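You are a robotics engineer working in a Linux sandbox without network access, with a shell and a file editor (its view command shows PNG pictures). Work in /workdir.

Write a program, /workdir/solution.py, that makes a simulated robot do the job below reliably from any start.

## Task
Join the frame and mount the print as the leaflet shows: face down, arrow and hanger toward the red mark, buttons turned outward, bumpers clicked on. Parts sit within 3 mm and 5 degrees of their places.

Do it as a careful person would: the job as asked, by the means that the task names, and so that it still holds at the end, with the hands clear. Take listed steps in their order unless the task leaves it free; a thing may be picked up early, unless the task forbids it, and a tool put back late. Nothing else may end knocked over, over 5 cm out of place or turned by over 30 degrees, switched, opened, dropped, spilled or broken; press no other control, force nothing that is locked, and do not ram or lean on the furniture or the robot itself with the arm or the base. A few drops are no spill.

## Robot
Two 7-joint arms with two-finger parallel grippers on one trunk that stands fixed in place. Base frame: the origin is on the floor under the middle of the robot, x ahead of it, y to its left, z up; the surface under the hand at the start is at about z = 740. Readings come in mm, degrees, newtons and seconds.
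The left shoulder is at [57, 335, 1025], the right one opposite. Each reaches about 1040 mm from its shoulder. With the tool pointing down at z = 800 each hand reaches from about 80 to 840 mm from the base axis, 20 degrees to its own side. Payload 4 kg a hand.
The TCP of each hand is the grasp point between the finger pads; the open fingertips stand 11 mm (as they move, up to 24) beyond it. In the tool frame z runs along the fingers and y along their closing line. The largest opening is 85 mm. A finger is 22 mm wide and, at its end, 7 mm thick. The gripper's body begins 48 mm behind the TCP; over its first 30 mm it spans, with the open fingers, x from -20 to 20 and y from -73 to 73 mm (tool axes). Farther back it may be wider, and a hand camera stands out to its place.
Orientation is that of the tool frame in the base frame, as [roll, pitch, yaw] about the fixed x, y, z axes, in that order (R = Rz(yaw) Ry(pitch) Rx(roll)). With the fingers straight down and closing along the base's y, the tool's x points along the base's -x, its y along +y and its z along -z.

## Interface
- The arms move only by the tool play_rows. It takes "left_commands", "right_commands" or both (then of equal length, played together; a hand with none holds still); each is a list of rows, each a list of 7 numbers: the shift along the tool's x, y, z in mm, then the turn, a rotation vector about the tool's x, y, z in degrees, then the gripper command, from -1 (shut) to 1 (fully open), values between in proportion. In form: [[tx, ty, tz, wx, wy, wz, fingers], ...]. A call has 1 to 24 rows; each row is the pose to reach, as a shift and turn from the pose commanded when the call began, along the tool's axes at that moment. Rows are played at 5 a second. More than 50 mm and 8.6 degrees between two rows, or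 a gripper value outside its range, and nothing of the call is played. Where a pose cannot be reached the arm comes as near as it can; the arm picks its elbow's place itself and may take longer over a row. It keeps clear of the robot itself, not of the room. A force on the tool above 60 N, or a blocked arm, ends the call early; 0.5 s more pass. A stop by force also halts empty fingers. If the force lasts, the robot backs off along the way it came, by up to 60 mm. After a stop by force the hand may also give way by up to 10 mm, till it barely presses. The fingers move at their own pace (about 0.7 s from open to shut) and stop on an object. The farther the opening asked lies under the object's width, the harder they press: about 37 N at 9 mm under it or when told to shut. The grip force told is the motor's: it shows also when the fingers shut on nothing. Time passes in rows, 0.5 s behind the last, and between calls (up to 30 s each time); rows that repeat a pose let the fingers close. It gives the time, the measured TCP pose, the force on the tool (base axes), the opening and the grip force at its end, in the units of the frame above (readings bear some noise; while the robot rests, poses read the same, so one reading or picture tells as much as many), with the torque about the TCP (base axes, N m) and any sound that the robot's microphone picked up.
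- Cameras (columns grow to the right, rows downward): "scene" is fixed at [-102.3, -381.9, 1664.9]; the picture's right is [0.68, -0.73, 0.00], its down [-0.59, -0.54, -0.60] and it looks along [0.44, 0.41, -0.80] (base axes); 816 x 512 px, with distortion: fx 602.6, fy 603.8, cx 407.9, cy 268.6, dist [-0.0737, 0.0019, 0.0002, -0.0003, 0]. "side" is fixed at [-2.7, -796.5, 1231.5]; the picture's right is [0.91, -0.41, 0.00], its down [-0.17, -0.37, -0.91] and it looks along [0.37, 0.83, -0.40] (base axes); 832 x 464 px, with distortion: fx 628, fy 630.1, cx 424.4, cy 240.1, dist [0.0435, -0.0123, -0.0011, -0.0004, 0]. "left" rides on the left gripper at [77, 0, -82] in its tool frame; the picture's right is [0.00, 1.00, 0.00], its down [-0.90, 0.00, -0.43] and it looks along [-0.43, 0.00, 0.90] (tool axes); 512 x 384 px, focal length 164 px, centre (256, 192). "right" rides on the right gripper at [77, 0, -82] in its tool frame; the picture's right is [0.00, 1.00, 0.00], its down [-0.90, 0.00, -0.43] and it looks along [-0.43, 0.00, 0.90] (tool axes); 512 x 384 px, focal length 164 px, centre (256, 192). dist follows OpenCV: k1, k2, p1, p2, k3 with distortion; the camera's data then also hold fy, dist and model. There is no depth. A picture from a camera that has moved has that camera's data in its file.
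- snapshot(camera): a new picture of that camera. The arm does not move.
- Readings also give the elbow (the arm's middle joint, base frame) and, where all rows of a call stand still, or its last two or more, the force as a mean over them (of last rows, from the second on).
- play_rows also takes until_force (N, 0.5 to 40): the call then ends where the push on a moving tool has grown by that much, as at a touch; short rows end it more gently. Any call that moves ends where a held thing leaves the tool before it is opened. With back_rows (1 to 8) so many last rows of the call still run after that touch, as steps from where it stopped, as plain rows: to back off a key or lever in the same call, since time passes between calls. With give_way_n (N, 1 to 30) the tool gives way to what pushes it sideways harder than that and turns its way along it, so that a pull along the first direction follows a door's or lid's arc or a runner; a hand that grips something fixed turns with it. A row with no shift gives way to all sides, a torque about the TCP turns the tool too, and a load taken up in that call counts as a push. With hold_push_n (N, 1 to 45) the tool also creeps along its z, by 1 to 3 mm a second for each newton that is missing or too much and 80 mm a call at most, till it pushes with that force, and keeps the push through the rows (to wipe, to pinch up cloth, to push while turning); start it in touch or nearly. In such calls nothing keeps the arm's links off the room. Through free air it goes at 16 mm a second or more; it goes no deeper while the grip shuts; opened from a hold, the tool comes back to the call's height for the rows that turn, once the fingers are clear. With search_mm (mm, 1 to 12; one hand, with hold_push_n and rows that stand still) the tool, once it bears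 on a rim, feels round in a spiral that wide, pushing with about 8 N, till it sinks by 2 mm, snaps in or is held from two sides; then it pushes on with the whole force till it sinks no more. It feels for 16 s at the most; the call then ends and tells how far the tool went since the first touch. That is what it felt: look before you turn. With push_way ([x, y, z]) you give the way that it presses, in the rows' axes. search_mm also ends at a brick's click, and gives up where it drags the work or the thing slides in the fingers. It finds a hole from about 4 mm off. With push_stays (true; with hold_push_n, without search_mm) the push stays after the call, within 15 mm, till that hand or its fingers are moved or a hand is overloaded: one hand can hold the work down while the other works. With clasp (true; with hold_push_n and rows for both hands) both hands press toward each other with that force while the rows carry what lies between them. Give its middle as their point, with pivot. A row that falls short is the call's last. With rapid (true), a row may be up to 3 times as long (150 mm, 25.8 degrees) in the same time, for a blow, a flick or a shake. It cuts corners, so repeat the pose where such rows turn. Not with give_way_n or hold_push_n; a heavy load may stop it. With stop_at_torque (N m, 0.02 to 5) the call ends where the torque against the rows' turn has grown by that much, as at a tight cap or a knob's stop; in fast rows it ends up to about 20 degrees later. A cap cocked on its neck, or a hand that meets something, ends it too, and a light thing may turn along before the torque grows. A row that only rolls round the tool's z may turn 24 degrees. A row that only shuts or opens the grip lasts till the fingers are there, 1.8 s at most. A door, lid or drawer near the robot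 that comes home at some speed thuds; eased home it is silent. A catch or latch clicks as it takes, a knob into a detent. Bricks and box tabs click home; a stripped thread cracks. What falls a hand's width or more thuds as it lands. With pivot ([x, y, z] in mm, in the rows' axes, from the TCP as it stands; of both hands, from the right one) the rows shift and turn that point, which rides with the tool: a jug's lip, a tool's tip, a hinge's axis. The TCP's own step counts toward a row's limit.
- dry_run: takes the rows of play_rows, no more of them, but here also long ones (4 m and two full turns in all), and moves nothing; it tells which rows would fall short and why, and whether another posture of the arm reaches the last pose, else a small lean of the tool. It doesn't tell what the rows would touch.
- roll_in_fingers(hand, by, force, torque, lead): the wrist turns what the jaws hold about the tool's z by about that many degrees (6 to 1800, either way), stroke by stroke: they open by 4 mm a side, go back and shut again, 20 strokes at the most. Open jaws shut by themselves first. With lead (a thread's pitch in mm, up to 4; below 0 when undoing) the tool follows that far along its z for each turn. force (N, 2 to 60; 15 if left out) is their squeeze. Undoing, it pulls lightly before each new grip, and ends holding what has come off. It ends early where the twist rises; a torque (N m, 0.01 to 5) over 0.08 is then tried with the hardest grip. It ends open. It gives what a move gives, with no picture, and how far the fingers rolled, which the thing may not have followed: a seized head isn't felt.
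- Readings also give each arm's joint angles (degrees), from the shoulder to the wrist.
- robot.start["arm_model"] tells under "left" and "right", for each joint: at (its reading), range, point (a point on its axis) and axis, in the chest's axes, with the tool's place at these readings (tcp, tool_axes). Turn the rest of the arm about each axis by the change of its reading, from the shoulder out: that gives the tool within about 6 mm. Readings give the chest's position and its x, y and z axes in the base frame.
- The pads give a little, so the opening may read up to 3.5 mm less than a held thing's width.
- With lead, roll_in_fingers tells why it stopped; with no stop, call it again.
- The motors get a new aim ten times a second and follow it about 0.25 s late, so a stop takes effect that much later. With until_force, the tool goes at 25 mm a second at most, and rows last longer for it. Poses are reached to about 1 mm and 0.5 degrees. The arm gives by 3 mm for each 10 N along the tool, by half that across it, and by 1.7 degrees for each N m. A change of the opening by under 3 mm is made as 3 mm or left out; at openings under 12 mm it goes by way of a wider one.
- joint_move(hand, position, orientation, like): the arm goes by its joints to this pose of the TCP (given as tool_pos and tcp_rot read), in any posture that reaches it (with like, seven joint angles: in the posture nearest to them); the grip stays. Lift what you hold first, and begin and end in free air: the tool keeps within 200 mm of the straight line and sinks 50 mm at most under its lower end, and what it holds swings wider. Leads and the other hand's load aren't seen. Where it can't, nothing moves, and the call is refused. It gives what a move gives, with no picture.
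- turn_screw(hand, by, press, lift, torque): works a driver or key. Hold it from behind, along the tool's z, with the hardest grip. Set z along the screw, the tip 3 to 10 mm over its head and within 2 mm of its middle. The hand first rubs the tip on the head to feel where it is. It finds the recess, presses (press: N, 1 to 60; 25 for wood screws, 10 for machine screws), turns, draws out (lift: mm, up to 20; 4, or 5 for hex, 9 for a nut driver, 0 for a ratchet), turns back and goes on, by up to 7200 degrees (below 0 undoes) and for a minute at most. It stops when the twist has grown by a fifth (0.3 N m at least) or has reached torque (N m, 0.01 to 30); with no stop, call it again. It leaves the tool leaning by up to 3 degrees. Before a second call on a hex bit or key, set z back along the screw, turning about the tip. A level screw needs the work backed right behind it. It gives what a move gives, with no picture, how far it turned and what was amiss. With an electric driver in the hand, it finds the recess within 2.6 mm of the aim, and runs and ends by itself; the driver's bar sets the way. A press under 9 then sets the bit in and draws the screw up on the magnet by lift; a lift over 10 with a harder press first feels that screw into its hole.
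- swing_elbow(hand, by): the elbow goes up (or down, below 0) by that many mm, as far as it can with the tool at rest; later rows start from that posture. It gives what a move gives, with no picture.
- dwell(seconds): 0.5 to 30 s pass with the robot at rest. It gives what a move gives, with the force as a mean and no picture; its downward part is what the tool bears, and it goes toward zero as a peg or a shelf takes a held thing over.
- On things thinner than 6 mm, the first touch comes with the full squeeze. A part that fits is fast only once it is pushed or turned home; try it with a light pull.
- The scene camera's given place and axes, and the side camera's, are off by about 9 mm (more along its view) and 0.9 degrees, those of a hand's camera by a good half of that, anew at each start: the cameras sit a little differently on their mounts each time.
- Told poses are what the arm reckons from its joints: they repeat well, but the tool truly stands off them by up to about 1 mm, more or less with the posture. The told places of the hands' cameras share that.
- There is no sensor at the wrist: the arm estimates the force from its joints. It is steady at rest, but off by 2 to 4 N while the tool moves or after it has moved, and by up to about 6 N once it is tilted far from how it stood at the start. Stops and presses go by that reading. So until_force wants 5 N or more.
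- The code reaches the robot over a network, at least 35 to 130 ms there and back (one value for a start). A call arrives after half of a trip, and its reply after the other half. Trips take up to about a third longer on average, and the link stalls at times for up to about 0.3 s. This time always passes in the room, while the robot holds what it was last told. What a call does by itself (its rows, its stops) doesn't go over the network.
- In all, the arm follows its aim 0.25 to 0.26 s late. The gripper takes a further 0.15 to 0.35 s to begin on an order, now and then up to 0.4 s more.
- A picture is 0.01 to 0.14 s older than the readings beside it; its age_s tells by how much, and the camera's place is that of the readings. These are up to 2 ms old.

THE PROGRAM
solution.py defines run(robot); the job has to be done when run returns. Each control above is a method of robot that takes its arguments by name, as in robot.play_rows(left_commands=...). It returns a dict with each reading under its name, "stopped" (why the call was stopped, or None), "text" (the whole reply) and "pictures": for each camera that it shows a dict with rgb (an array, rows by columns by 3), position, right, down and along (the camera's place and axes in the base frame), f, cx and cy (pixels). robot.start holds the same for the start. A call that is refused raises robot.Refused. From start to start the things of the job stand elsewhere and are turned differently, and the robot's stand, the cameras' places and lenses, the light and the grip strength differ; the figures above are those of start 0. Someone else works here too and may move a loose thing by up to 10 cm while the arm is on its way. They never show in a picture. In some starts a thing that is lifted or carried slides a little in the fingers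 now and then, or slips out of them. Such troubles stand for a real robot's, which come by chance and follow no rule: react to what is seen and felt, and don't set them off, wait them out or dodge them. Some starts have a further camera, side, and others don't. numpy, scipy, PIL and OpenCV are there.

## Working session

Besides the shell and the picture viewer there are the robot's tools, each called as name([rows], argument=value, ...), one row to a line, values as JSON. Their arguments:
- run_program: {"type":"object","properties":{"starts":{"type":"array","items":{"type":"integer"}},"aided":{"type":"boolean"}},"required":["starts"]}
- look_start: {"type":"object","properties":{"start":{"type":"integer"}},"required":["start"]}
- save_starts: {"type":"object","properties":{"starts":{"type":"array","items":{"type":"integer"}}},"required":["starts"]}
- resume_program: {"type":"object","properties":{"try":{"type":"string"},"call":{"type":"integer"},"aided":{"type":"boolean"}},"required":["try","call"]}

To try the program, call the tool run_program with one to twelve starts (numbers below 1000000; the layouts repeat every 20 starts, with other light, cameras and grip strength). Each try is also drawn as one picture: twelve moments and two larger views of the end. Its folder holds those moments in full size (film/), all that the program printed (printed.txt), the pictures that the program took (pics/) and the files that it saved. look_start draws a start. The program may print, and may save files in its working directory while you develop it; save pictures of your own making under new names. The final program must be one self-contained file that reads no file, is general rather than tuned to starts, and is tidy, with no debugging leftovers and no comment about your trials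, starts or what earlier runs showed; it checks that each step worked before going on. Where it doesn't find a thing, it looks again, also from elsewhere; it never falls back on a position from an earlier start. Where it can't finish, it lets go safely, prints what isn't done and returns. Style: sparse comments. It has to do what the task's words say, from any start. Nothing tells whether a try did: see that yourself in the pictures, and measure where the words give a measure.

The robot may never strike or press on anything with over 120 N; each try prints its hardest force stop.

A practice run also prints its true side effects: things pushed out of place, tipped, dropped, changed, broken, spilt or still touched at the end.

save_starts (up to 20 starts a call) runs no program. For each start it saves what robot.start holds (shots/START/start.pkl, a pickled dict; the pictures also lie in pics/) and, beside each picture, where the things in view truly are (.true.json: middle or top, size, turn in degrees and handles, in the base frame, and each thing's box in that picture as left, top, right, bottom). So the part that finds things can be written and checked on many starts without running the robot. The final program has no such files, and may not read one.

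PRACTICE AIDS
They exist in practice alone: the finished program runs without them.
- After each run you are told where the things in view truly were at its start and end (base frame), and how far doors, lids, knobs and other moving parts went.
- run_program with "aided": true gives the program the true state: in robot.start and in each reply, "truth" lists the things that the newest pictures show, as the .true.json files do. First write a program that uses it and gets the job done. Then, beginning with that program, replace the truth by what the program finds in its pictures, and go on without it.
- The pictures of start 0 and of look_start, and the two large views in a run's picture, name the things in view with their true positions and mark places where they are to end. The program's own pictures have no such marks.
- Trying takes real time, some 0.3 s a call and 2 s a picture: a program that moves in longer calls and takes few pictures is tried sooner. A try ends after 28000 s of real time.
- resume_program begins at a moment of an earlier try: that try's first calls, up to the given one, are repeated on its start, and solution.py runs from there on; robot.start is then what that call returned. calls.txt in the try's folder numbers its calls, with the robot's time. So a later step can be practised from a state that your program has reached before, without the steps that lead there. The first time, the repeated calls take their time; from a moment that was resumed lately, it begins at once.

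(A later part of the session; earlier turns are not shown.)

View /workdir/view/a.png

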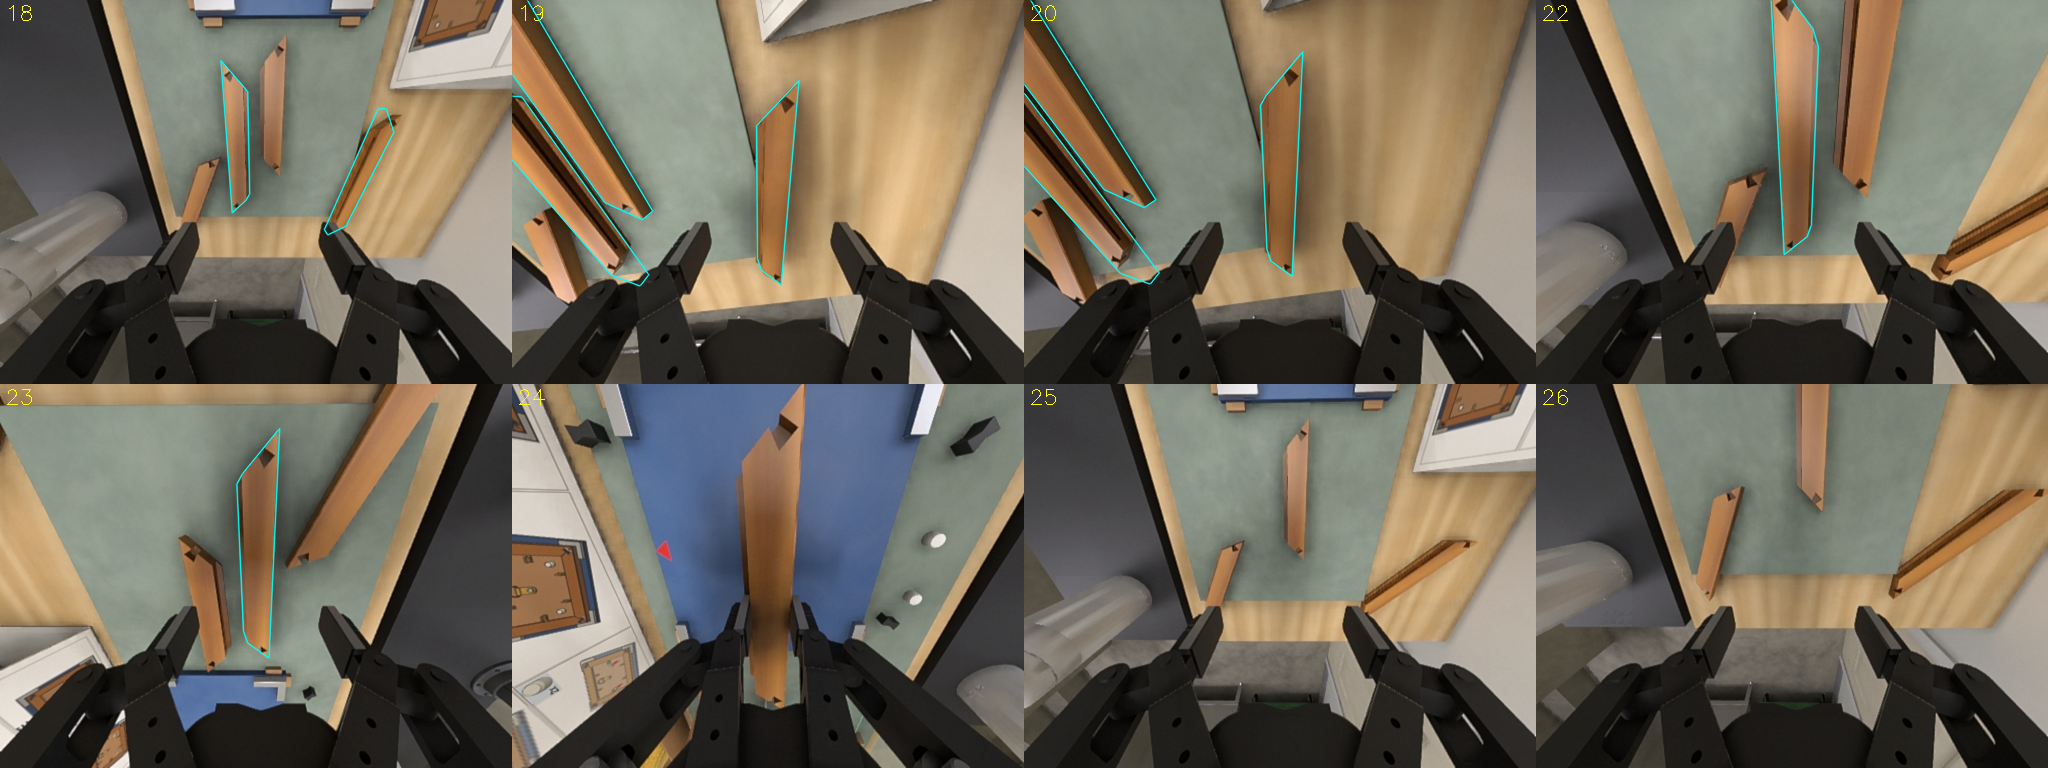

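```bash
cd /workdir; ls; wc -l src/*.py; cat dev/mk.sh; cat src/a_head.py src/b_hand.py src/c_view.py
```

```text
dev
pics
runs
shots
solution.py
src
start0
view
   91 src/a_head.py
  148 src/b_hand.py
  151 src/c_view.py
  136 src/d_shapes.py
   55 src/d_sheet.py
  108 src/d_small.py
   28 src/d_space.py
  319 src/e_job.py
  199 src/f_keys.py
  105 src/g_sheets.py
   88 src/h_back.py
   19 src/y_run.py
 1447 total
#!/bin/bash
# mk.sh [devmain [state]]  -> solution.py
cd /workdir; cat src/[a-y]_*.py > solution.py
cp solution.py dev/sol.py
if [ -n "$1" ]; then cat dev/hooks.py dev/$1 >> solution.py; echo "WHICH='$2'" >> solution.py; fi
"""Joins a picture frame face down in its jig and mounts the print. Units: mm, degrees, N."""
from collections import namedtuple
from contextlib import suppress
from functools import cache, cached_property, partial
from itertools import product

import cv2
import numpy as np
from scipy import ndimage
from scipy.optimize import least_squares
from scipy.spatial.transform import Rotation

TABLE = 740.0
BOARD = TABLE + 12
FLOOR = BOARD + 10
BRACKET = BOARD + 18
TOP = FLOOR + 19
LIP = FLOOR + 5
LONG, SHORT = 119.0, 94.0
BITE = 14.0
DOWN = np.diag([-1.0, 1.0, -1.0])
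POSTURE = [-20, 15, -35, 90, 10, 80, 90]
SLACK = np.array([1.2, 1.2, 1.2, 0.4, 0.4, 0.4])


class Trouble(Exception):
    """A step cannot be finished."""


class Upset(Trouble):
    """A move was stopped, or the held thing has left the fingers."""


def turn(v):
    return Rotation.from_rotvec(v, degrees=True).as_matrix()


def rotvec(R):
    return Rotation.from_matrix(R).as_rotvec(degrees=True)


def rz(a):
    c, s = np.cos(np.radians(a)), np.sin(np.radians(a))
    return np.array([[c, -s, 0], [s, c, 0], [0, 0, 1.0]])


def wrap(a, period=360.0):
    return (a + period / 2) % period - period / 2


def axes(pose):
    """A pose is x, y, z, the yaw of the upright tool, and its lean about the base's x and y."""
    return turn([pose[4], pose[5], 0]) @ rz(pose[3]) @ DOWN


def angles(R, near):
    """The yaw and lean of these tool axes, with the yaw next to near."""
    hinge = np.cross([0, 0, -1.0], R[:, 2])
    size = np.linalg.norm(hinge)
    lean = hinge / max(size, 1e-9) * np.degrees(np.arctan2(size, -R[2, 2]))
    return near + wrap(rotvec(turn(lean).T @ R @ DOWN)[2] - near), lean[:2]


def placed(points, at):
    return np.asarray(points, float) @ rz(at[3]).T + at[:3]


def local(points, at):
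    return (np.asarray(points, float) - at[:3]) @ rz(at[3])


def beside(at, x, y, z, yaw=0.0):
    return np.r_[placed([x, y, z], at), at[3] + yaw]


def box(xs, ys, zs):
    return np.array([[x, y, z] for z in zs for x in xs for y in ys], float)


def tip(gap):
    """How far the fingertips stand beyond the TCP at this opening."""
    return 23.8 - 57.15 * (1 - np.sqrt(1 - ((gap / 2 - 4.8) / 57.15) ** 2))


def bearing(a, b):
    return np.degrees(np.arctan2(b[1] - a[1], b[0] - a[0]))


def apart(a, b):
    return np.linalg.norm(np.subtract(a[:2], b[:2]))



class Hand:
    """One arm. want is the pose last asked for, aim the commanded pose as far as it is known, pose the measured one."""

    def __init__(self, robot, name):
        self.robot, self.name, self.side = robot, name, 1 if name == "left" else -1
        model = robot.start["arm_model"][name]
        joints = np.array(model["point"])
        self.shoulder = robot.start["chest position"] + joints[1]
        self.wrist = np.linalg.norm(model["tcp"] - joints[5])
        self.reach = np.linalg.norm(joints[3] - joints[1]) + np.linalg.norm(joints[5] - joints[3]) - 30
        self.gain, self.mount, self.datum, self.aim = np.ones(3), np.zeros(6), np.zeros(3), np.zeros(6)
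        self.heard, self.lost = "", False
        self.read(robot.start)
        self.aim, self.want = self.pose.copy(), self.pose.copy()
        self.opening = min(self.gap, 85.0)

    def read(self, reply):
        R = Rotation.from_euler("xyz", reply[self.name + "_tcp_rot"], degrees=True).as_matrix()
        self.pose = np.r_[reply[self.name + "_tool_pos"] - self.datum, *angles(R, self.aim[3])]
        self.gap, self.elbow = reply[self.name + "_finger_gap"], reply[self.name + "_elbow"][2]
        self.force = np.array(reply[self.name + "_wrist_force"])
        self.heard += "".join(line for line in reply["text"].splitlines() if line.startswith("heard"))

    def rebase(self, by):
        self.datum += by
        for pose in self.want, self.aim, self.pose:
            pose[:3] -= by

    def margin(self, point, lean=(0, 0)):
        """How far the tool at this point is from the ends of the arm's reach."""
        span = np.linalg.norm(point[:3] + self.wrist * turn([*lean[:2], 0])[:, 2] - self.shoulder)
        return min(self.reach - span, span - 275)

    def nearest(self, point, lean=(0, 0)):
        point = np.array(point[:3], float)
        out = np.r_[(point - self.shoulder)[:2], 0] / apart(point, self.shoulder)
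        return min((point + d * out for d in range(-300, 301, 5) if self.margin(point + d * out, lean) >= 0),
                   key=lambda p: apart(p, point), default=point)

    def twist(self, yaw):
        """How far this yaw is from the middle of the wrist's range; 150 can be reached."""
        return abs(yaw - 135 * self.side)

    def yaws(self, yaw, period):
        """The equal yaws that the wrist can take, nearest to the present one first."""
        first = self.want[3] + wrap(yaw - self.want[3], period)
        return sorted((a for a in first + period * np.arange(-6, 7) if self.twist(a) <= 150), key=lambda a: abs(a - self.want[3]))

    def rows(self, poses):
        R, grip = axes(self.aim), float(np.clip(2 * self.opening / 85 - 1, -1, 1))
        return [[*map(float, R.T @ (q[:3] - self.aim[:3])), *map(float, rotvec(R.T @ axes(q))), grip] for q in poses]

    def play(self, poses, bears=False, **how):
        """Goes through the poses; tells whether a touch that was asked for ended it."""
        while len(poses):
            part, poses = np.array(poses[:20]), poses[20:]
            reply = self.robot.play_rows(**{self.name + "_commands": self.rows(part)}, **how)
            far = np.abs(part[-1] - self.aim).max() > 12
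            self.aim = part[-1].copy()
            self.read(reply)
            why, off = reply["stopped"] or "", self.pose - self.aim
            if why or "hold_push_n" in how:
                self.aim = self.pose.copy()
                self.want[:3] = self.pose[:3]
            elif not bears and not how and (far or np.abs(off).max() > 3):
                self.aim += off - 0.7 * np.clip(off, -SLACK, SLACK)
            self.lost = "left the tool" in why
            if "as was asked" in why and not self.lost:
                return True
            if why:
                self.want = self.pose.copy()
                raise Upset(f"the {self.name} hand was stopped: {why}")
            if np.abs(self.aim - part[-1]).max() > 10:
                break
        return False

    def go(self, to=None, yaw=None, lean=None, step=40, rate=8, hold=0, **how):
        if to is not None:
            self.want[:3] = to[:3]
        if yaw is not None:
            self.want[3] = yaw
        if lean is not None:
            self.want[4:] = lean
        for _ in range(3):
            way = self.want - self.aim
            n = max(1, int(np.ceil(max(np.linalg.norm(way[:3]) / step, (abs(way[3]) + np.linalg.norm(way[4:])) / rate))))
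            touched = self.play([self.aim + way * min(k / n, 1) for k in range(1, n + hold + 1)], **how)
            if how or np.abs(self.pose - self.want).max() < 4:
                return touched
        raise Trouble(f"the {self.name} hand cannot reach where it was sent")

    def unfold(self):
        """Goes to its side of the board, in a posture that leaves the wrist its whole range."""
        self.want = np.array([420, 430 * self.side, 1070, 90 * self.side, 0, 0], float)
        euler = Rotation.from_matrix(axes(self.want)).as_euler("xyz", degrees=True)
        reply = self.robot.joint_move(hand=self.name, position=(self.want[:3] + self.datum).tolist(), orientation=euler.tolist(), like=POSTURE)
        self.aim = self.want.copy()
        self.read(reply)
        self.aim = self.pose.copy()

    def lower_elbow(self, z):
        if self.elbow > z + 20:
            self.read(self.robot.swing_elbow(hand=self.name, by=float(z - self.elbow)))

    def height(self, z, **how):
        return self.go([*self.want[:2], z], **how)

    def shift(self, by, **how):
        return self.go(self.want[:3] + by, **how)

    def carry(self, grip, place, tilt=(0, 0), **how):
        """Brings the held thing, which lies at grip from the upright tool, to a place; tilt is about the place's x and y."""
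        yaw = self.want[3] + wrap(place[3] - grip[3] - self.want[3])
        lean = rz(place[3])[:, :2] @ tilt
        return self.go(place[:3] - turn(lean) @ rz(yaw) @ grip[:3], yaw, lean[:2], **how)

    def bring(self, point, to, R, **how):
        """Turns the tool to the axes R and takes a point, given in its axes, to a place."""
        return self.go(to[:3] - R @ point, *angles(R, self.want[3]), **how)

    def stay(self, rows=1, **how):
        return self.play([self.aim] * rows, bears=True, **how)

    def grip(self, opening):
        self.opening = opening
        self.stay()
        return self.gap

    def settle(self, to, yaw=None, within=0.6, tries=3):
        """Goes there and corrects the sideways error that the readings show."""
        self.go(to, yaw)
        for _ in range(tries):
            if apart(self.pose, to) <= within:
                break
            self.shift(np.r_[0.8 * (np.asarray(to[:2]) - self.pose[:2]), 0])

    def let_go(self):
        """Sets down whatever it may hold where it is, and rises."""
        if self.opening == 0 and self.gap > 0.5 and not self.lost:
            self.height(TABLE + 25, step=4, until_force=8)
        self.grip(min(max(self.gap + 14, 26), 85))
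        self.height(max(self.want[2] + 30, 850))

    def look(self):
        self.read(self.robot.dwell(seconds=0.5))
        return View(self.robot.snapshot(camera=self.name)["pictures"][self.name], self)

class View:
    """A picture of a hand's camera, with its colours and its place corrected."""

    def __init__(self, picture, hand):
        self.rgb = balanced(picture["rgb"], hand.gain)
        self.f, self.centre = picture["f"], np.array([picture["cx"], picture["cy"]]) - 0.5
        self.told = picture["position"] - hand.datum, np.c_[picture["right"], picture["down"], picture["along"]]
        self.pose, self.gap = hand.pose.copy(), hand.gap
        self.pose[:3] = self.told[0] - axes(self.pose) @ [77, 0, -82]
        self.remount(hand.mount)
        self.mask_fingers(3 if hand.mount.any() else 8)

    def remount(self, mount):
        self.eye = self.told[0] + self.told[1] @ mount[:3]
        self.frame = self.told[1] @ turn(mount[3:])

    def mask_fingers(self, m):
        t, g = tip(self.gap), self.gap / 2
        parts = [box((-20, 14 + m), (-40, 40), (-52 + m, -70))]
        for k in 1, -1:
            xs = -11 - m, 11 + m
            parts.append(np.r_[box(xs, (k * (g - m), k * (g + 8 + m)), [t + m]), box(xs, (k * (g - m), k * (g + 16 + m)), [t - 40])])
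            parts.append(np.r_[box((-17 - m, 17 + m), (k * (g - m), k * (g + 28)), [t - 36]), box((-22, 22), (k * (8 - m), k * 80), [-62])])
        self.free = np.float32(~self.cover([self.pose[:3] + part @ axes(self.pose).T for part in parts]))
        self.free[345:] = 0

    @cached_property
    def soft(self):
        return cv2.GaussianBlur(self.rgb, (0, 0), 0.7)

    def cover(self, bodies):
        """The pixels that these convex bodies fill."""
        mask = np.zeros(self.rgb.shape[:2], np.uint8)
        for body in bodies:
            corners = np.round(16 * np.clip(self.pix(body), -2e4, 2e4)).astype(np.int32)
            cv2.fillConvexPoly(mask, cv2.convexHull(corners), 1, shift=4)
        return mask > 0

    def pix(self, points):
        d = (np.asarray(points, float) - self.eye) @ self.frame
        return self.centre + self.f * d[..., :2] / np.maximum(d[..., 2:], 1e-3)

    def ground(self, uv, z):
        ray = (uv - self.centre) / self.f @ self.frame[:, :2].T + self.frame[:, 2]
        return self.eye + ray * (z - self.eye[2]) / np.minimum(ray[..., 2:], -1e-3)

    def plan(self, image, at, half, res):
        """The picture laid on the level plane through at; the first index runs along its x."""
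        xs, ys = (np.arange(-h, h + res / 2, res) for h in half)
        grid = np.stack([*np.meshgrid(xs, ys, indexing="ij"), np.zeros((len(xs), len(ys)))], -1)
        uv = self.pix(placed(grid, at))
        return sample(image, uv), sample(self.free, uv) > 0.99, grid

    def edges(self, lines, image, reach, least):
        """Finds where the image falls off to the right of each line. Gives line, column, row, and the probes' count."""
        found, probes = [np.zeros((0, 3))], 0
        ks = np.arange(-reach - 2, reach + 2.01, 0.5)
        for i, (a, b) in enumerate(self.pix(lines)):
            length = np.linalg.norm(b - a)
            if not 3 < length < 3000:
                continue
            e = (b - a) / length
            n = np.array([-e[1], e[0]])
            mid = a + np.linspace(1.5, length - 1.5, int((length - 3) / 2) + 1)[:, None] * e
            uv = mid[:, None] + ks[:, None] * n
            seen = sample(self.free, uv).min(1) > 0.99
            fall = -2 * ndimage.gaussian_filter1d(sum(sample(image, uv + w * e) for w in (-0.7, 0, 0.7)) / 3, 1.2, order=1)
            j = 4 + fall[:, 4:-4].argmax(1)
            before, peak, after = (fall[np.arange(len(j)), j + d] for d in (-1, 0, 1))
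            d = ks[j] + 0.25 * (before - after) / np.minimum(before - 2 * peak + after, -1e-6)
            good = seen & (peak > least) & (peak >= before) & (peak >= after)
            found.append(np.c_[np.full(len(j), i), mid + d[:, None] * n][good])
            probes += seen.sum()
        return np.concatenate(found), probes

    def misfit(self, lines, found):
        uv = self.pix(lines)[found[:, 0].astype(int)]
        e, q = uv[:, 1] - uv[:, 0], found[:, 1:] - uv[:, 0]
        return (e[:, 0] * q[:, 1] - e[:, 1] * q[:, 0]) / np.linalg.norm(e, axis=1)


def balanced(raw, gain):
    """Overexposed channels are made up from the others, so that white stays white and wood stays warm."""
    rgb, full = raw * gain, raw > 250
    rgb = np.where(full, rgb.max(2, keepdims=True), rgb)
    red, green, blue = rgb.transpose(2, 0, 1)
    red[:] = np.maximum(red, full[..., 0] * green * np.sqrt(green / (blue + 1)))
    rgb[full.all(2)] = 255
    return np.float32(np.minimum(rgb, 255))


def sample(image, uv):
    uv = np.clip(uv, -9, 9999).astype(np.float32)
    return cv2.remap(image, uv[..., 0], uv[..., 1], cv2.INTER_LINEAR)


def pale(view):
    return view.rgb.min(2)


def blue(view):
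    return view.rgb[..., 2] - (view.rgb[..., 0] + view.rgb[..., 1]) / 2


def ruddy(view):
    return view.rgb @ np.float32([1, -1.55, 0.55])


def dark(view):
    return -view.rgb.max(2)


def tints(view, blur=0.8):
    """Log brightness, and the logs of red over green and of green over blue."""
    r, g, b = np.log(cv2.GaussianBlur(view.rgb, (0, 0), blur) + 6).transpose(2, 0, 1)
    return np.dstack([g, r - g, g - b])


def loop(n, first=0):
    return first + np.c_[np.arange(n), np.roll(np.arange(n), -1)]


def hull(view, points):
    order = cv2.convexHull(view.pix(points).astype(np.float32), returnPoints=False, clockwise=True)[:, 0]
    return np.c_[order, np.roll(order, -1)]


def fit(views, shape, guess, spread, feature, reaches, pairs=hull, least=3.0):
    """Fits shape(x) to the edges in the views. Gives x and the share of the outline that was found."""
    guess, spread = np.array(guess, float), np.array(spread, float)
    x, loose = guess.copy(), spread > 0
    images = [feature(v) for v in views]
    for reach in reaches:
        points = shape(x)
        links = [pairs(v, points) if callable(pairs) else pairs for v in views]
        found, probes = zip(*[v.edges(points[k], im, reach, least) for v, k, im in zip(views, links, images)])
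        soft = max(0.35, reach / 5)

        def errors(y):
            x[loose] = y
            points = shape(x)
            return np.concatenate([v.misfit(points[k], f) for v, k, f in zip(views, links, found)])

        def cost(y):
            e = errors(y)
            return np.r_[np.sign(e) * soft * np.sqrt(np.log1p((e / soft) ** 2)), 0.6 * (y - guess[loose]) / spread[loose]]

        e = errors(least_squares(cost, x[loose], max_nfev=40, x_scale=spread[loose]).x)
    return x, np.sum(np.abs(e) < 0.9) / max(sum(probes), 12)
```

```bash
cd /workdir; cat src/d_shapes.py src/e_job.py
```

```text
PLATE = box((-108, 108), (-133, 133), (BOARD - BRACKET, FLOOR - BRACKET))
GREEN = np.array([116, 124, 111])
CORNERS = ((1, 1), (-1, 1), (-1, -1), (1, -1))
ELBOW = np.array([[0, 0, 0], [-48, 0, 0], [-48, -12, 0], [-12, -12, 0], [-12, -48, 0], [0, -48, 0]]) + [106.3, 131.3, 0]
BRACKETS = np.concatenate([(ELBOW * [i, j, 1])[::i * j] for i, j in CORNERS])
BRACKET_LINKS = np.concatenate([loop(6, 6 * k) for k in range(4)])
BRACKET_BACKS = BRACKET_LINKS[np.isclose(np.abs(BRACKETS[BRACKET_LINKS]), ELBOW[0]).all(2).any(1)]


def moulding(half):
    """Corners about the middle of the top face; the inner side is toward +y."""
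    profile = ((0, -18), (0, -1), (1, 0), (28, 0), (34, -14), (34, -18), (33, -19), (1, -19))
    return np.array([[k * (half - y), y - 14, z] for k in (1, -1) for y, z in profile])


def find_plate(view):
    """The blue plate's place, turned so that its x points at the red mark."""
    at = np.r_[view.pose[:2], FLOOR, 0]
    t, seen, grid = view.plan(tints(view), at, (400, 500), 2)
    warmth = t[..., 1] + t[..., 2]
    blues = cv2.morphologyEx(np.uint8(seen & (warmth < np.percentile(warmth[seen], 3) + 0.28)), cv2.MORPH_OPEN, np.ones((5, 5)))
    count, labels = cv2.connectedComponents(blues)
    for k in range(1, count):
        middle, size, yaw = cv2.minAreaRect(grid[labels == k][:, :2].astype(np.float32))
        if abs(min(size) - 216) < 30 and abs(max(size) - 266) < 35:
            for way in (0, 180):
                plate = np.r_[at[:2] + middle, BRACKET, wrap(yaw + way + 90 * (size[0] > size[1]))]
                mark, _, _ = view.plan(tints(view), np.r_[placed([98, 0, FLOOR - BRACKET], plate), plate[3]], (14, 14), 1)
                if np.sum(mark[..., 1] > np.median(t[labels == k][:, 1]) + 0.7) > 15:
                    return plate
    return None


def balance(view, jig):
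    """The gains that give the board round the jig its true colour in this camera; its shaded parts are not overexposed."""
    rgb, seen, grid = view.plan(view.rgb, np.r_[placed([-30, 0, 0], jig)[:2], BOARD, jig[3]], (155, 200), 3)
    rgb = rgb[seen & ((grid[..., 0] < -100) | (np.abs(grid[..., 1]) > 160))]
    return GREEN / np.median(rgb[rgb[:, 1] <= np.median(rgb[:, 1])], 0)


def calibrate(views, jig, mount):
    """Fits the jig's place and the camera's mount together; also gives the worst view's share of the outline."""
    def seen_as(points):
        def shape(x):
            for view in views:
                view.remount(x[4:])
            return placed(points, x)
        return shape

    plate, brackets = seen_as(PLATE), seen_as(BRACKETS)
    guess, spread = np.r_[jig, mount], np.array([30, 30, 0.01, 5, 8, 8, 10, 0.8, 0.8, 0.8])
    corners = []
    for view in views:
        tries = [fit([view], plate, guess + np.eye(10)[6] * z, spread, blue, (22, 10, 5))[0] for z in (-8, 8)]
        x, _ = max((fit([view], brackets, x, spread, pale, (5, 3, 2), BRACKET_LINKS) for x in tries), key=lambda t: t[1])
        corners.append(view.pix(brackets(x)))

    def errors(x):
        points = brackets(x)
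        return np.r_[np.ravel([view.pix(points) - c for view, c in zip(views, corners)]), (x - guess) / spread]

    x = least_squares(errors, guess, loss="soft_l1", x_scale=spread).x
    x, _ = fit(views, brackets, x, spread, pale, (3, 2, 2), BRACKET_LINKS)
    return x[:4], x[4:], min(fit([view], brackets, x, spread / 1000, pale, (2,), BRACKET_LINKS)[1] for view in views)


def hue(view):
    t = tints(view)
    return t[..., 1] - 0.45 * t[..., 2]


def wood(view, jig):
    """1 where a pixel has the mouldings' colour and -1 where not. Beside the board, on the table's wood, that is less sure."""
    t, under = tints(view), local(view.ground(np.dstack(np.indices(view.free.shape)[::-1]), BOARD), jig)
    board = (np.abs(under[..., 0] + 30) < 167) & (np.abs(under[..., 1]) < 435)
    return np.float32(np.where(board, np.sign(t[..., 1] + t[..., 2] - 0.35), np.where((hue(view) > 0.09) & (t[..., 0] > 3.5), 1, -0.25)))


def long_sides(mask, at, res):
    """For each long straight side of the mask's patches: the place just inside its middle."""
    for contour in cv2.findContours(mask, cv2.RETR_EXTERNAL, cv2.CHAIN_APPROX_NONE)[0]:
        corners = (cv2.approxPolyDP(contour, 4 / res, True)[:, 0, ::-1] - (np.array(mask.shape) - 1) / 2) * res
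        for a, b in corners[loop(len(corners))]:
            if 80 < apart(a, b) < 290:
                yield beside(np.r_[at[:2] + (a + b) / 2, BOARD + 19, bearing(a, b)], 0, 17, 0)


def fit_moulding(view, mask, half, guess):
    """Gives a score, from the outline found and from how the wood fills the shape and ends with it, and the place."""
    def shape(x):
        return placed(moulding(half), x)

    place, _ = fit([view], shape, guess, [14, 8, 0, 5], lambda v: mask, (14, 7, 3), least=0.5)
    place, share = fit([view], shape, place, [3, 2, 0, 1.5], ruddy, (3, 2), least=1.5)
    covers = [view.cover([placed(moulding(h), place)]) for h in (half, half + 40)]
    plan, seen, _ = view.plan(np.float32(np.dstack([*covers, mask])), place - [0, 0, 5, 0], (160, 40), 1.5)
    body, lane, there = plan[seen].T
    right, wrong = body @ there.clip(0), (lane - body) @ there.clip(0) + body @ (-there).clip(0)
    return right / max(right + wrong, 16 * half) + 0.3 * share, place


def find_mouldings(view, jig, half):
    """The places of the loose mouldings that may be of this size."""
    at, mask = np.r_[view.pose[:2], BOARD + 14, 0], wood(view, jig)
    plan, seen, _ = view.plan(mask, at, (330, 330), 1.5)
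    fits = []
    for guess in long_sides(cv2.morphologyEx(np.uint8(seen & (plan > 0)), cv2.MORPH_OPEN, np.ones((5, 5))), at, 1.5):
        x, y, _ = local(guess[:3], jig)
        if -215 < x < 155 and (abs(x) > 108 or abs(y) > 133):
            fits += [(*fit_moulding(view, mask, size, guess + [0, 0, 0, flip]), size) for size in (LONG, SHORT) for flip in (0, 180)]
    out = []
    for score, place, size in sorted(fits, key=lambda t: -t[0] - 0.07 * (t[2] == half)):
        if score > 1 and all((np.abs(local(place[:3], p)[:2]) > (s, 22)).any() for p, s in out):
            out.append((place, size))
    return [place for place, size in out if size == half]


def find_stray(views, jig, half, near, laid):
    """The rough place of a moulding that has fallen near a point, maybe across the laid ones; or None."""
    x, y = np.abs(np.mgrid[-70:71, -18:19] * 2.0)
    body, ring = (x < half - 17) & (y < 14), (x < half + 14) & (y < 32) & ((x > half) | (y > 21))
    model = np.float32(body / body.sum() - 0.7 * ring / ring.sum())
    marks = [np.float32(np.where(wood(v, jig) > 0, 1.0 - 0.8 * v.cover(laid), -0.5)) for v in views]
    tries = []
    for z in BOARD + 14, FLOOR + 14, TOP + 4, TOP + 14:
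        for yaw in range(0, 180, 3):
            at = np.r_[near[:2], z, yaw]
            plans, seen, grids = zip(*[v.plan(mark, at, (250, 146), 2) for v, mark in zip(views, marks)])
            scores = cv2.matchTemplate(np.float32(np.sum(np.multiply(plans, seen), 0) / np.maximum(np.sum(seen, 0), 1)), model, cv2.TM_CCORR)
            i, j = np.unravel_index(scores.argmax(), scores.shape)
            tries.append((scores.max(), beside(at, *grids[0][i + 70, j + 18])))
    score, place = max(tries, key=lambda t: t[0])
    log('stray', score, place)
    return place if score > 0.7 else None


class Job:
    def __init__(self, robot):
        self.left, self.right = Hand(robot, "left"), Hand(robot, "right")
        self.hand = self.right
        self.jig = None
        self.stack = FLOOR
        self.laid, self.racks, self.sheets = [], [], []
        self.passed, self.last, self.origin = [], None, None

    def at(self, x, y, z, yaw=0.0):
        """A place given from the jig's middle, x toward the red mark; z is the base's."""
        return np.r_[placed([x, y, 0], self.jig)[:2], z, self.jig[3] + yaw]

    def ground(self, point):
        """The height of the top under a point."""
        x, y, _ = local(point[:3], self.jig)
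        for (a, b), level in ((66, 91), self.stack), ((SHORT, LONG), TOP), ((108, 133), FLOOR):
            if abs(x) < a and abs(y) < b:
                return level
        return BOARD if abs(x + 30) < 172 and abs(y) < 440 else TABLE

    def blocks(self):
        """What the hand has to keep clear of; the leaflet stands beyond the board."""
        out = [(self.at(0, 0, FLOOR), 108, 133), (self.at(280, 0, 1000), 100, 450)]
        out += [(beside(self.at(*spot), 0, 3, 0), half, 17) for half, spot in self.laid]
        for i, j in CORNERS:
            out += [(self.at(82 * i, 125 * j, BRACKET), 24, 6), (self.at(100 * i, 107 * j, BRACKET), 6, 24)]
        out += [(self.at(x, y + 79 * k, BRACKET + 1), 9, 11) for x, y in self.racks for k in (1, -1)]
        return out + [(self.at(x, y, BOARD + 130), 6, 90) for x, y, _ in self.sheets]

    def room(self, pose, opening):
        return clearance(pose, gripper(round(opening)), self.blocks())

    def park(self, hand):
        if hand.want[2] < 940:
            hand.go(hand.nearest([*hand.want[:2], 940]), lean=(0, 0))
        hand.go([420, 430 * hand.side, 1070], 90 * hand.side, (0, 0))

    def use(self, hand):
        if hand is not self.hand:
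            self.park(self.hand)
            self.hand = hand
        return hand

    def reaching(self, place):
        """The hand to use at a place: the present one if it will do."""
        return max((self.left, self.right), key=lambda h: min(h.margin(place), 40) + 1e-3 * (h is self.hand))

    def travel(self, pose):
        """Goes over to a pose, as low as the way is clear."""
        hand = self.hand
        for z in 828, 860, 905, 940:
            a, b = (np.r_[hand.nearest([*p[:2], max(p[2], z)], p[4:]), p[3:]] for p in (hand.want, pose))
            if all(self.room(a + t * (b - a), max(hand.gap, hand.opening)) > 8 for t in np.linspace(0.05, 1, 12)):
                break
        for p in a, b, pose:
            if np.abs(p - hand.want).max() > 0.5:
                hand.go(p, p[3], p[4:])

    def visit(self, x, y, z, yaw):
        """Looks from a place over the board, or from as near to it as the arm comes."""
        hand, spot = self.hand, self.at(x, y, z, yaw)
        hand.opening = 85
        self.travel(np.r_[hand.nearest(spot), min(spot[3] + 360 * np.arange(-1, 2), key=hand.twist), 0, 0])
        return hand.look()

    def look_down(self, point):
        """Looks with the camera straight over a point, or failing that from high over it."""
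        hand = self.hand
        poses = (np.r_[beside(np.r_[point[:2], z, yaw], 77, 0, 0), 0, 0] for z in (823, 850, 880, 925) for yaw in hand.yaws(self.jig[3], 45))
        high = np.r_[hand.nearest([*point[:2], 940]), hand.want[3], 0, 0]
        self.travel(next((p for p in poses if hand.margin(p) > 10 and self.room(p, hand.opening) > 8), high))
        return hand.look()

    def feel(self, spot, level, force=6):
        """Sets the shut fingertips down at a spot; gives the height of the touch over the level."""
        hand = self.hand
        over = level + tip(0) + 24
        hand.height(max(hand.want[2], over))
        hand.go([*spot[:2], over], lean=(0, 0))
        hand.grip(0)
        hand.height(over - 31, step=3, until_force=force)
        log('felt', hand.pose[2] - level - tip(0))
        return hand.pose[2] - level - tip(0)

    def press(self, force, more=0):
        """Presses where the fingertips stand; more is a further way in mm."""
        hand = self.hand
        hand.stay(8, hold_push_n=force)
        if more:
            hand.play([hand.aim - [0, 0, more, 0, 0, 0]] * 3, bears=True)
        log('pressed', hand.pose[2] - tip(0), hand.force)
        hand.height(hand.pose[2] + 45)

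    def survey(self):
        """Finds the jig; with each hand, feels the height of its floor and calibrates the camera on it."""
        self.left.unfold()
        self.right.unfold()
        for x, y in (440, 0), (440, 130), (440, -130), (560, 0), (340, 0):
            self.right.go(self.right.nearest([x, y, 1030 if x > 500 else 1000]), 0, (0, 0))
            self.jig = find_plate(self.right.look())
            if self.jig is not None:
                break
        else:
            raise Trouble("the jig was not found")
        for hand in self.right, self.left:
            self.use(hand)
            s = hand.side
            hand.go(self.at(0, 0, 940), self.jig[3] + 90 * s)
            hand.gain = balance(hand.look(), self.jig)
            log('gain', hand.gain)
            rise = self.feel(self.jig, FLOOR)
            if not -6 < rise < 15:
                raise Trouble("the jig's floor was not felt")
            hand.rebase([0, 0, rise])
            hand.height(860)
            for d in 0, 15, -15:
                views = [self.visit(x + d, y, z, yaw) for x, y, z, yaw in ((0, 20 * s, 860, 90 * s), (-20, 0, 860, 180), (20, 0, 860, 0),
                                                                          (30, -120 * s, 930, 0), (30, 120 * s, 930, 0))]
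                jig, mount, share = calibrate(views, self.jig, hand.mount)
                if share > 0.6:
                    break
            else:
                raise Trouble(f"the {hand.name} camera could not be calibrated on the jig")
            hand.mount = mount
            if hand is self.right:
                self.jig = jig
            hand.rebase([*(jig - self.jig)[:2], 0])
            log(hand.name, jig, hand.mount, share, hand.datum)
        self.survey_racks()

    def survey_racks(self):
        self.use(self.left)
        for d in 0, 15, -15:
            views = [self.visit(x + d + 77, 295, 930, 0) for x in (-200, -120, -35, 50)]
            found = find_sheets(views, self.jig)
            log('sheets', np.ravel(found))
            if min(score for _, _, score in found) > 0.33:
                self.racks = [(x, y) for x, y, _ in found]
                self.sheets = [(*local(foot[:3], self.jig)[:2], turned) for foot, turned in name_sheets(views, [self.at(*r, BOARD) for r in self.racks])]
                log('named', np.ravel(self.sheets))
                return
        raise Trouble("the four sheets were not found in their racks")

    def sight_jig(self):
        """The board is loose, so the jig is looked up again."""
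        for spot in (0, 20 * self.hand.side, 880, 90 * self.hand.side), (-20, 0, 900, 180), (20, 0, 900, 0):
            view = self.visit(*spot)
            jig, share = fit([view], lambda x: placed(BRACKETS, x), self.jig, [8, 8, 0, 1.5], pale, (10, 5, 2), BRACKET_BACKS)
            log('jig', jig - self.jig, share)
            if share > 0.5:
                self.jig = jig
                return view
        raise Trouble("the jig was not found again")

    def sighted_mouldings(self, half, goal):
        """Looks over the board's right end from one spot after another; the handiest mouldings come first."""
        hand = self.hand
        for spot in (-30, -320, 960, 90 * hand.side), (-30, -400, 920, 90 * hand.side), (60, -300, 940, 180), (-60, -280, 940, 0), (0, -180, 960, 270):
            found = find_mouldings(self.visit(*spot), self.jig, half)
            yield from sorted(found, key=lambda p: abs(wrap(p[3] - goal[3])) / 20 - min(hand.margin(p + [0, 0, 45, 0]), 40))

    def draw_near(self, place):
        """Slides a moulding to where the upright hand can take it; the grip is off its middle and leans as the reach needs."""
        hand = self.hand
        holds = sorted(product(range(-50, 51, 25), range(-15, 16, 5), range(-20, 21, 5)), key=lambda h: np.abs(h) @ [1, 12, 5])
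        x, *tilt = max(holds, key=lambda h: min(hand.margin(beside(place, h[0], 0, 15), rz(place[3])[:2, :2] @ h[1:]), -10))
        tips = np.array([0, 0, -tip(28), 180 * np.round((place[3] - hand.want[3]) / 180)])
        hand.opening = 46
        hand.carry(tips, beside(place, x, 0, 25), tilt)
        hand.carry(tips, beside(place, x, 0, -8), tilt, step=3, until_force=8)
        if hand.grip(0) > 20:
            hand.shift([*(hand.nearest(place + [0, 0, 30, 0]) - place[:3])[:2], 1], step=5, until_force=15)
        log('slid', x, tilt, hand.gap, hand.force)
        hand.grip(46)
        hand.shift([0, 0, 45])

    def lift_moulding(self, place, yaw):
        """Gives the moulding's place from the tool, or None. Beside a neighbour the fingers go down less open."""
        hand = self.hand
        for opening in 42, 33:
            hand.opening = opening
            hand.settle([*place[:2], place[2] + tip(42) + 6], yaw)
            if not hand.height(BOARD + 7.5 + tip(28), step=4, until_force=8):
                break
        held = hand.pose[2] - tip(28) < place[2] - 6 and 23 < hand.grip(0) < 30
        grip = np.r_[local(place[:3], hand.pose), wrap(place[3] - hand.pose[3])]
        if held:
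            self.origin = place
        else:
            hand.grip(36)
        hand.height(830)
        return grip if held else None

    def take_moulding(self, half, goal):
        """Lifts a moulding; gives its place from the tool, and the tool's yaw at the goal."""
        hand = self.hand
        for place in self.sighted_mouldings(half, goal):
            for _ in range(5):
                swing = wrap(goal[3] - place[3])
                plans = [(place[3] + 180 * k, place[3] + 180 * k + s) for k in range(-4, 5) for s in (swing, swing - 360, swing + 360)]
                start, end = min(plans, key=lambda p: max(map(hand.twist, p)) + 0.1 * abs(p[0] - p[1]))
                hand.opening = 85
                hand.go(hand.nearest([*place[:2], 840]), start, (0, 0))
                before, place = place, min(find_mouldings(hand.look(), self.jig, half), key=lambda p: apart(p, place), default=None)
                log('moulding', before, place)
                if place is None:
                    break
                if apart(place, before) > 8 or abs(wrap(place[3] - before[3])) > 5:
                    continue
                if hand.margin(place + [0, 0, 45, 0]) < -15:
                    self.draw_near(place)
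                    continue
                grip = self.lift_moulding(place, start + wrap(place[3] - start, 180))
                if grip is not None:
                    return grip, end + wrap(place[3] - before[3])
        raise Trouble("a moulding was not found")

    def held_moulding(self, half, grip):
        """Shows the moulding against the jig's floor; gives where it is in the hand, or None if it hangs amiss."""
        hand = self.hand
        yaw = hand.yaws(self.jig[3] + 90, 180)[0]
        hand.go(placed([30, 0, 0], np.r_[self.jig[:2], 830, yaw]), yaw, (0, 0))
        view = hand.look()

        def shape(x):
            return placed(placed(moulding(half) @ turn([0, x[4], 0]).T, x), view.pose)
        tries = [fit([view], shape, [x, *grip[1:], 0], [8, 0.7, 1.5, 0.5, 2], lambda v: -blue(v), (7, 3, 2)) for x in range(-72, 73, 12)]
        seen, share = max(tries, key=lambda t: t[1])
        log('held', grip, seen, share)
        return np.r_[seen[:2], grip[2], seen[3]] if share > 0.8 and abs(seen[0]) < 25 and abs(seen[4]) < 4 else None

    def return_moulding(self):
        """Lays the held moulding back where the last one was taken."""
        hand = self.hand
        hand.height(845)
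        hand.go([*self.origin[:2], 845], hand.yaws(self.origin[3], 180)[0], (0, 0))
        hand.let_go()

    def clear_stray(self, half, near):
        """Finds a moulding that fell or did not sit; unless it lies free on the board, it is laid back there."""
        hand = self.hand
        x, y, _ = local(near[:3], self.jig)
        views = [self.visit(min(x, 60), y, 930, yaw) for yaw in (90, 270)]
        place = find_stray(views, self.jig, half, near, [placed(moulding(h), self.at(*spot)) for h, spot in self.laid])
        if place is None or any(apart(p, place) < 20 and abs(local(p[:3], self.jig)[1]) > 133 + half for p in find_mouldings(views[0], self.jig, half)):
            return
        yaw = min(hand.yaws(place[3], 180), key=hand.twist)
        poses = [np.r_[beside(place, x, 0, tip(28) - 5)[:3], yaw, 0, 0] for x in (0, 20, -20, 40, -40)]
        pose = max(poses, key=lambda p: min(self.room(p, 50), 3))
        hand.go([*pose[:2], 860], yaw)
        top = place[2] + 8 + self.feel(pose, place[2] + 8)
        hand.shift([0, 0, 12])
        hand.grip(52)
        hand.height(top - 11 + tip(28), step=4, until_force=8)
        if 20 < hand.grip(0) < 36:
            return self.return_moulding()
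        hand.grip(52)
        hand.height(860)

    def seat_long(self, grip, goal):
        """One tip goes in first and finds its bracket, so that the other clears its own."""
        hand = self.hand
        hand.carry(grip, beside(goal, -2.5, 3, 24), (0, 2.5))
        hand.carry(grip, beside(goal, -2.5, 3, 7.7), (0, 2.5), step=4, until_force=8)
        for x, y, z, pitch in (3, 3, 7.7, 2.5), (2.5, 3, 2.5, 0), (2, 3, -3, 0), (0, -4, -1, 0):
            hand.carry(grip, beside(goal, x, y, z), (0, pitch), step=2, rate=1, bears=True)
        hand.grip(42)

    def seat_short(self, grip, goal):
        """Goes in over the brackets; pushed into the mitres, it lines up and sinks."""
        hand = self.hand
        hand.carry(grip, beside(goal, 0, -5, 26))
        hand.carry(grip, beside(goal, 0, -5, 11), step=4, until_force=8)
        hand.carry(grip, beside(goal, 0, 3, 11), step=3, bears=True)
        hand.carry(grip, beside(goal, 0, 3, -2), step=3, until_force=10)
        hand.grip(42)

    def nudge_short(self, goal):
        hand = self.hand
        hand.height(TOP + tip(0) + 25)
        hand.grip(42)
        grip = np.array([0, 0, 11.5 - tip(28), 180 * np.round((goal[3] - hand.want[3]) / 180)])
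        hand.carry(grip, beside(goal, 0, -2, 30))
        for y, z in (-2, 3), (11.5, 3), (0, 1), (11.5, 1), (0, 1), (0, 30):
            hand.carry(grip, beside(goal, 0, y, z), step=6, until_force=20)

    def lay_moulding(self, half, goal):
        hand = self.use(self.right if self.right.margin(goal) > 0 else self.left)
        stray = None
        for _ in range(6):
            try:
                if stray is not None:
                    self.clear_stray(half, stray)
                grip, yaw = self.take_moulding(half, goal)
                grip, stray = self.held_moulding(half, grip), None
                if grip is None:
                    self.return_moulding()
                    continue
                hand.go(self.at(0, 0, 830), yaw)
                (self.seat_long if half == LONG else self.seat_short)(grip, goal)
                rise = self.feel(goal, TOP, 9)
                if rise > 1.5 and half == SHORT:
                    self.nudge_short(goal)
                    rise = self.feel(goal, TOP, 9)
                hand.height(835)
                if abs(rise) < 1.5:
                    return
                stray = goal
            except Upset:
                stray = hand.pose.copy()
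                hand.let_go()
        raise Trouble("a moulding did not go into the jig")

    def lay_frame(self):
        for half, spot in (LONG, (80, 0, TOP, 90)), (LONG, (-80, 0, TOP, -90)), (SHORT, (0, 105, TOP, 180)), (SHORT, (0, -105, TOP, 0)):
            self.lay_moulding(half, self.at(*spot))
            self.laid.append((half, spot))
```

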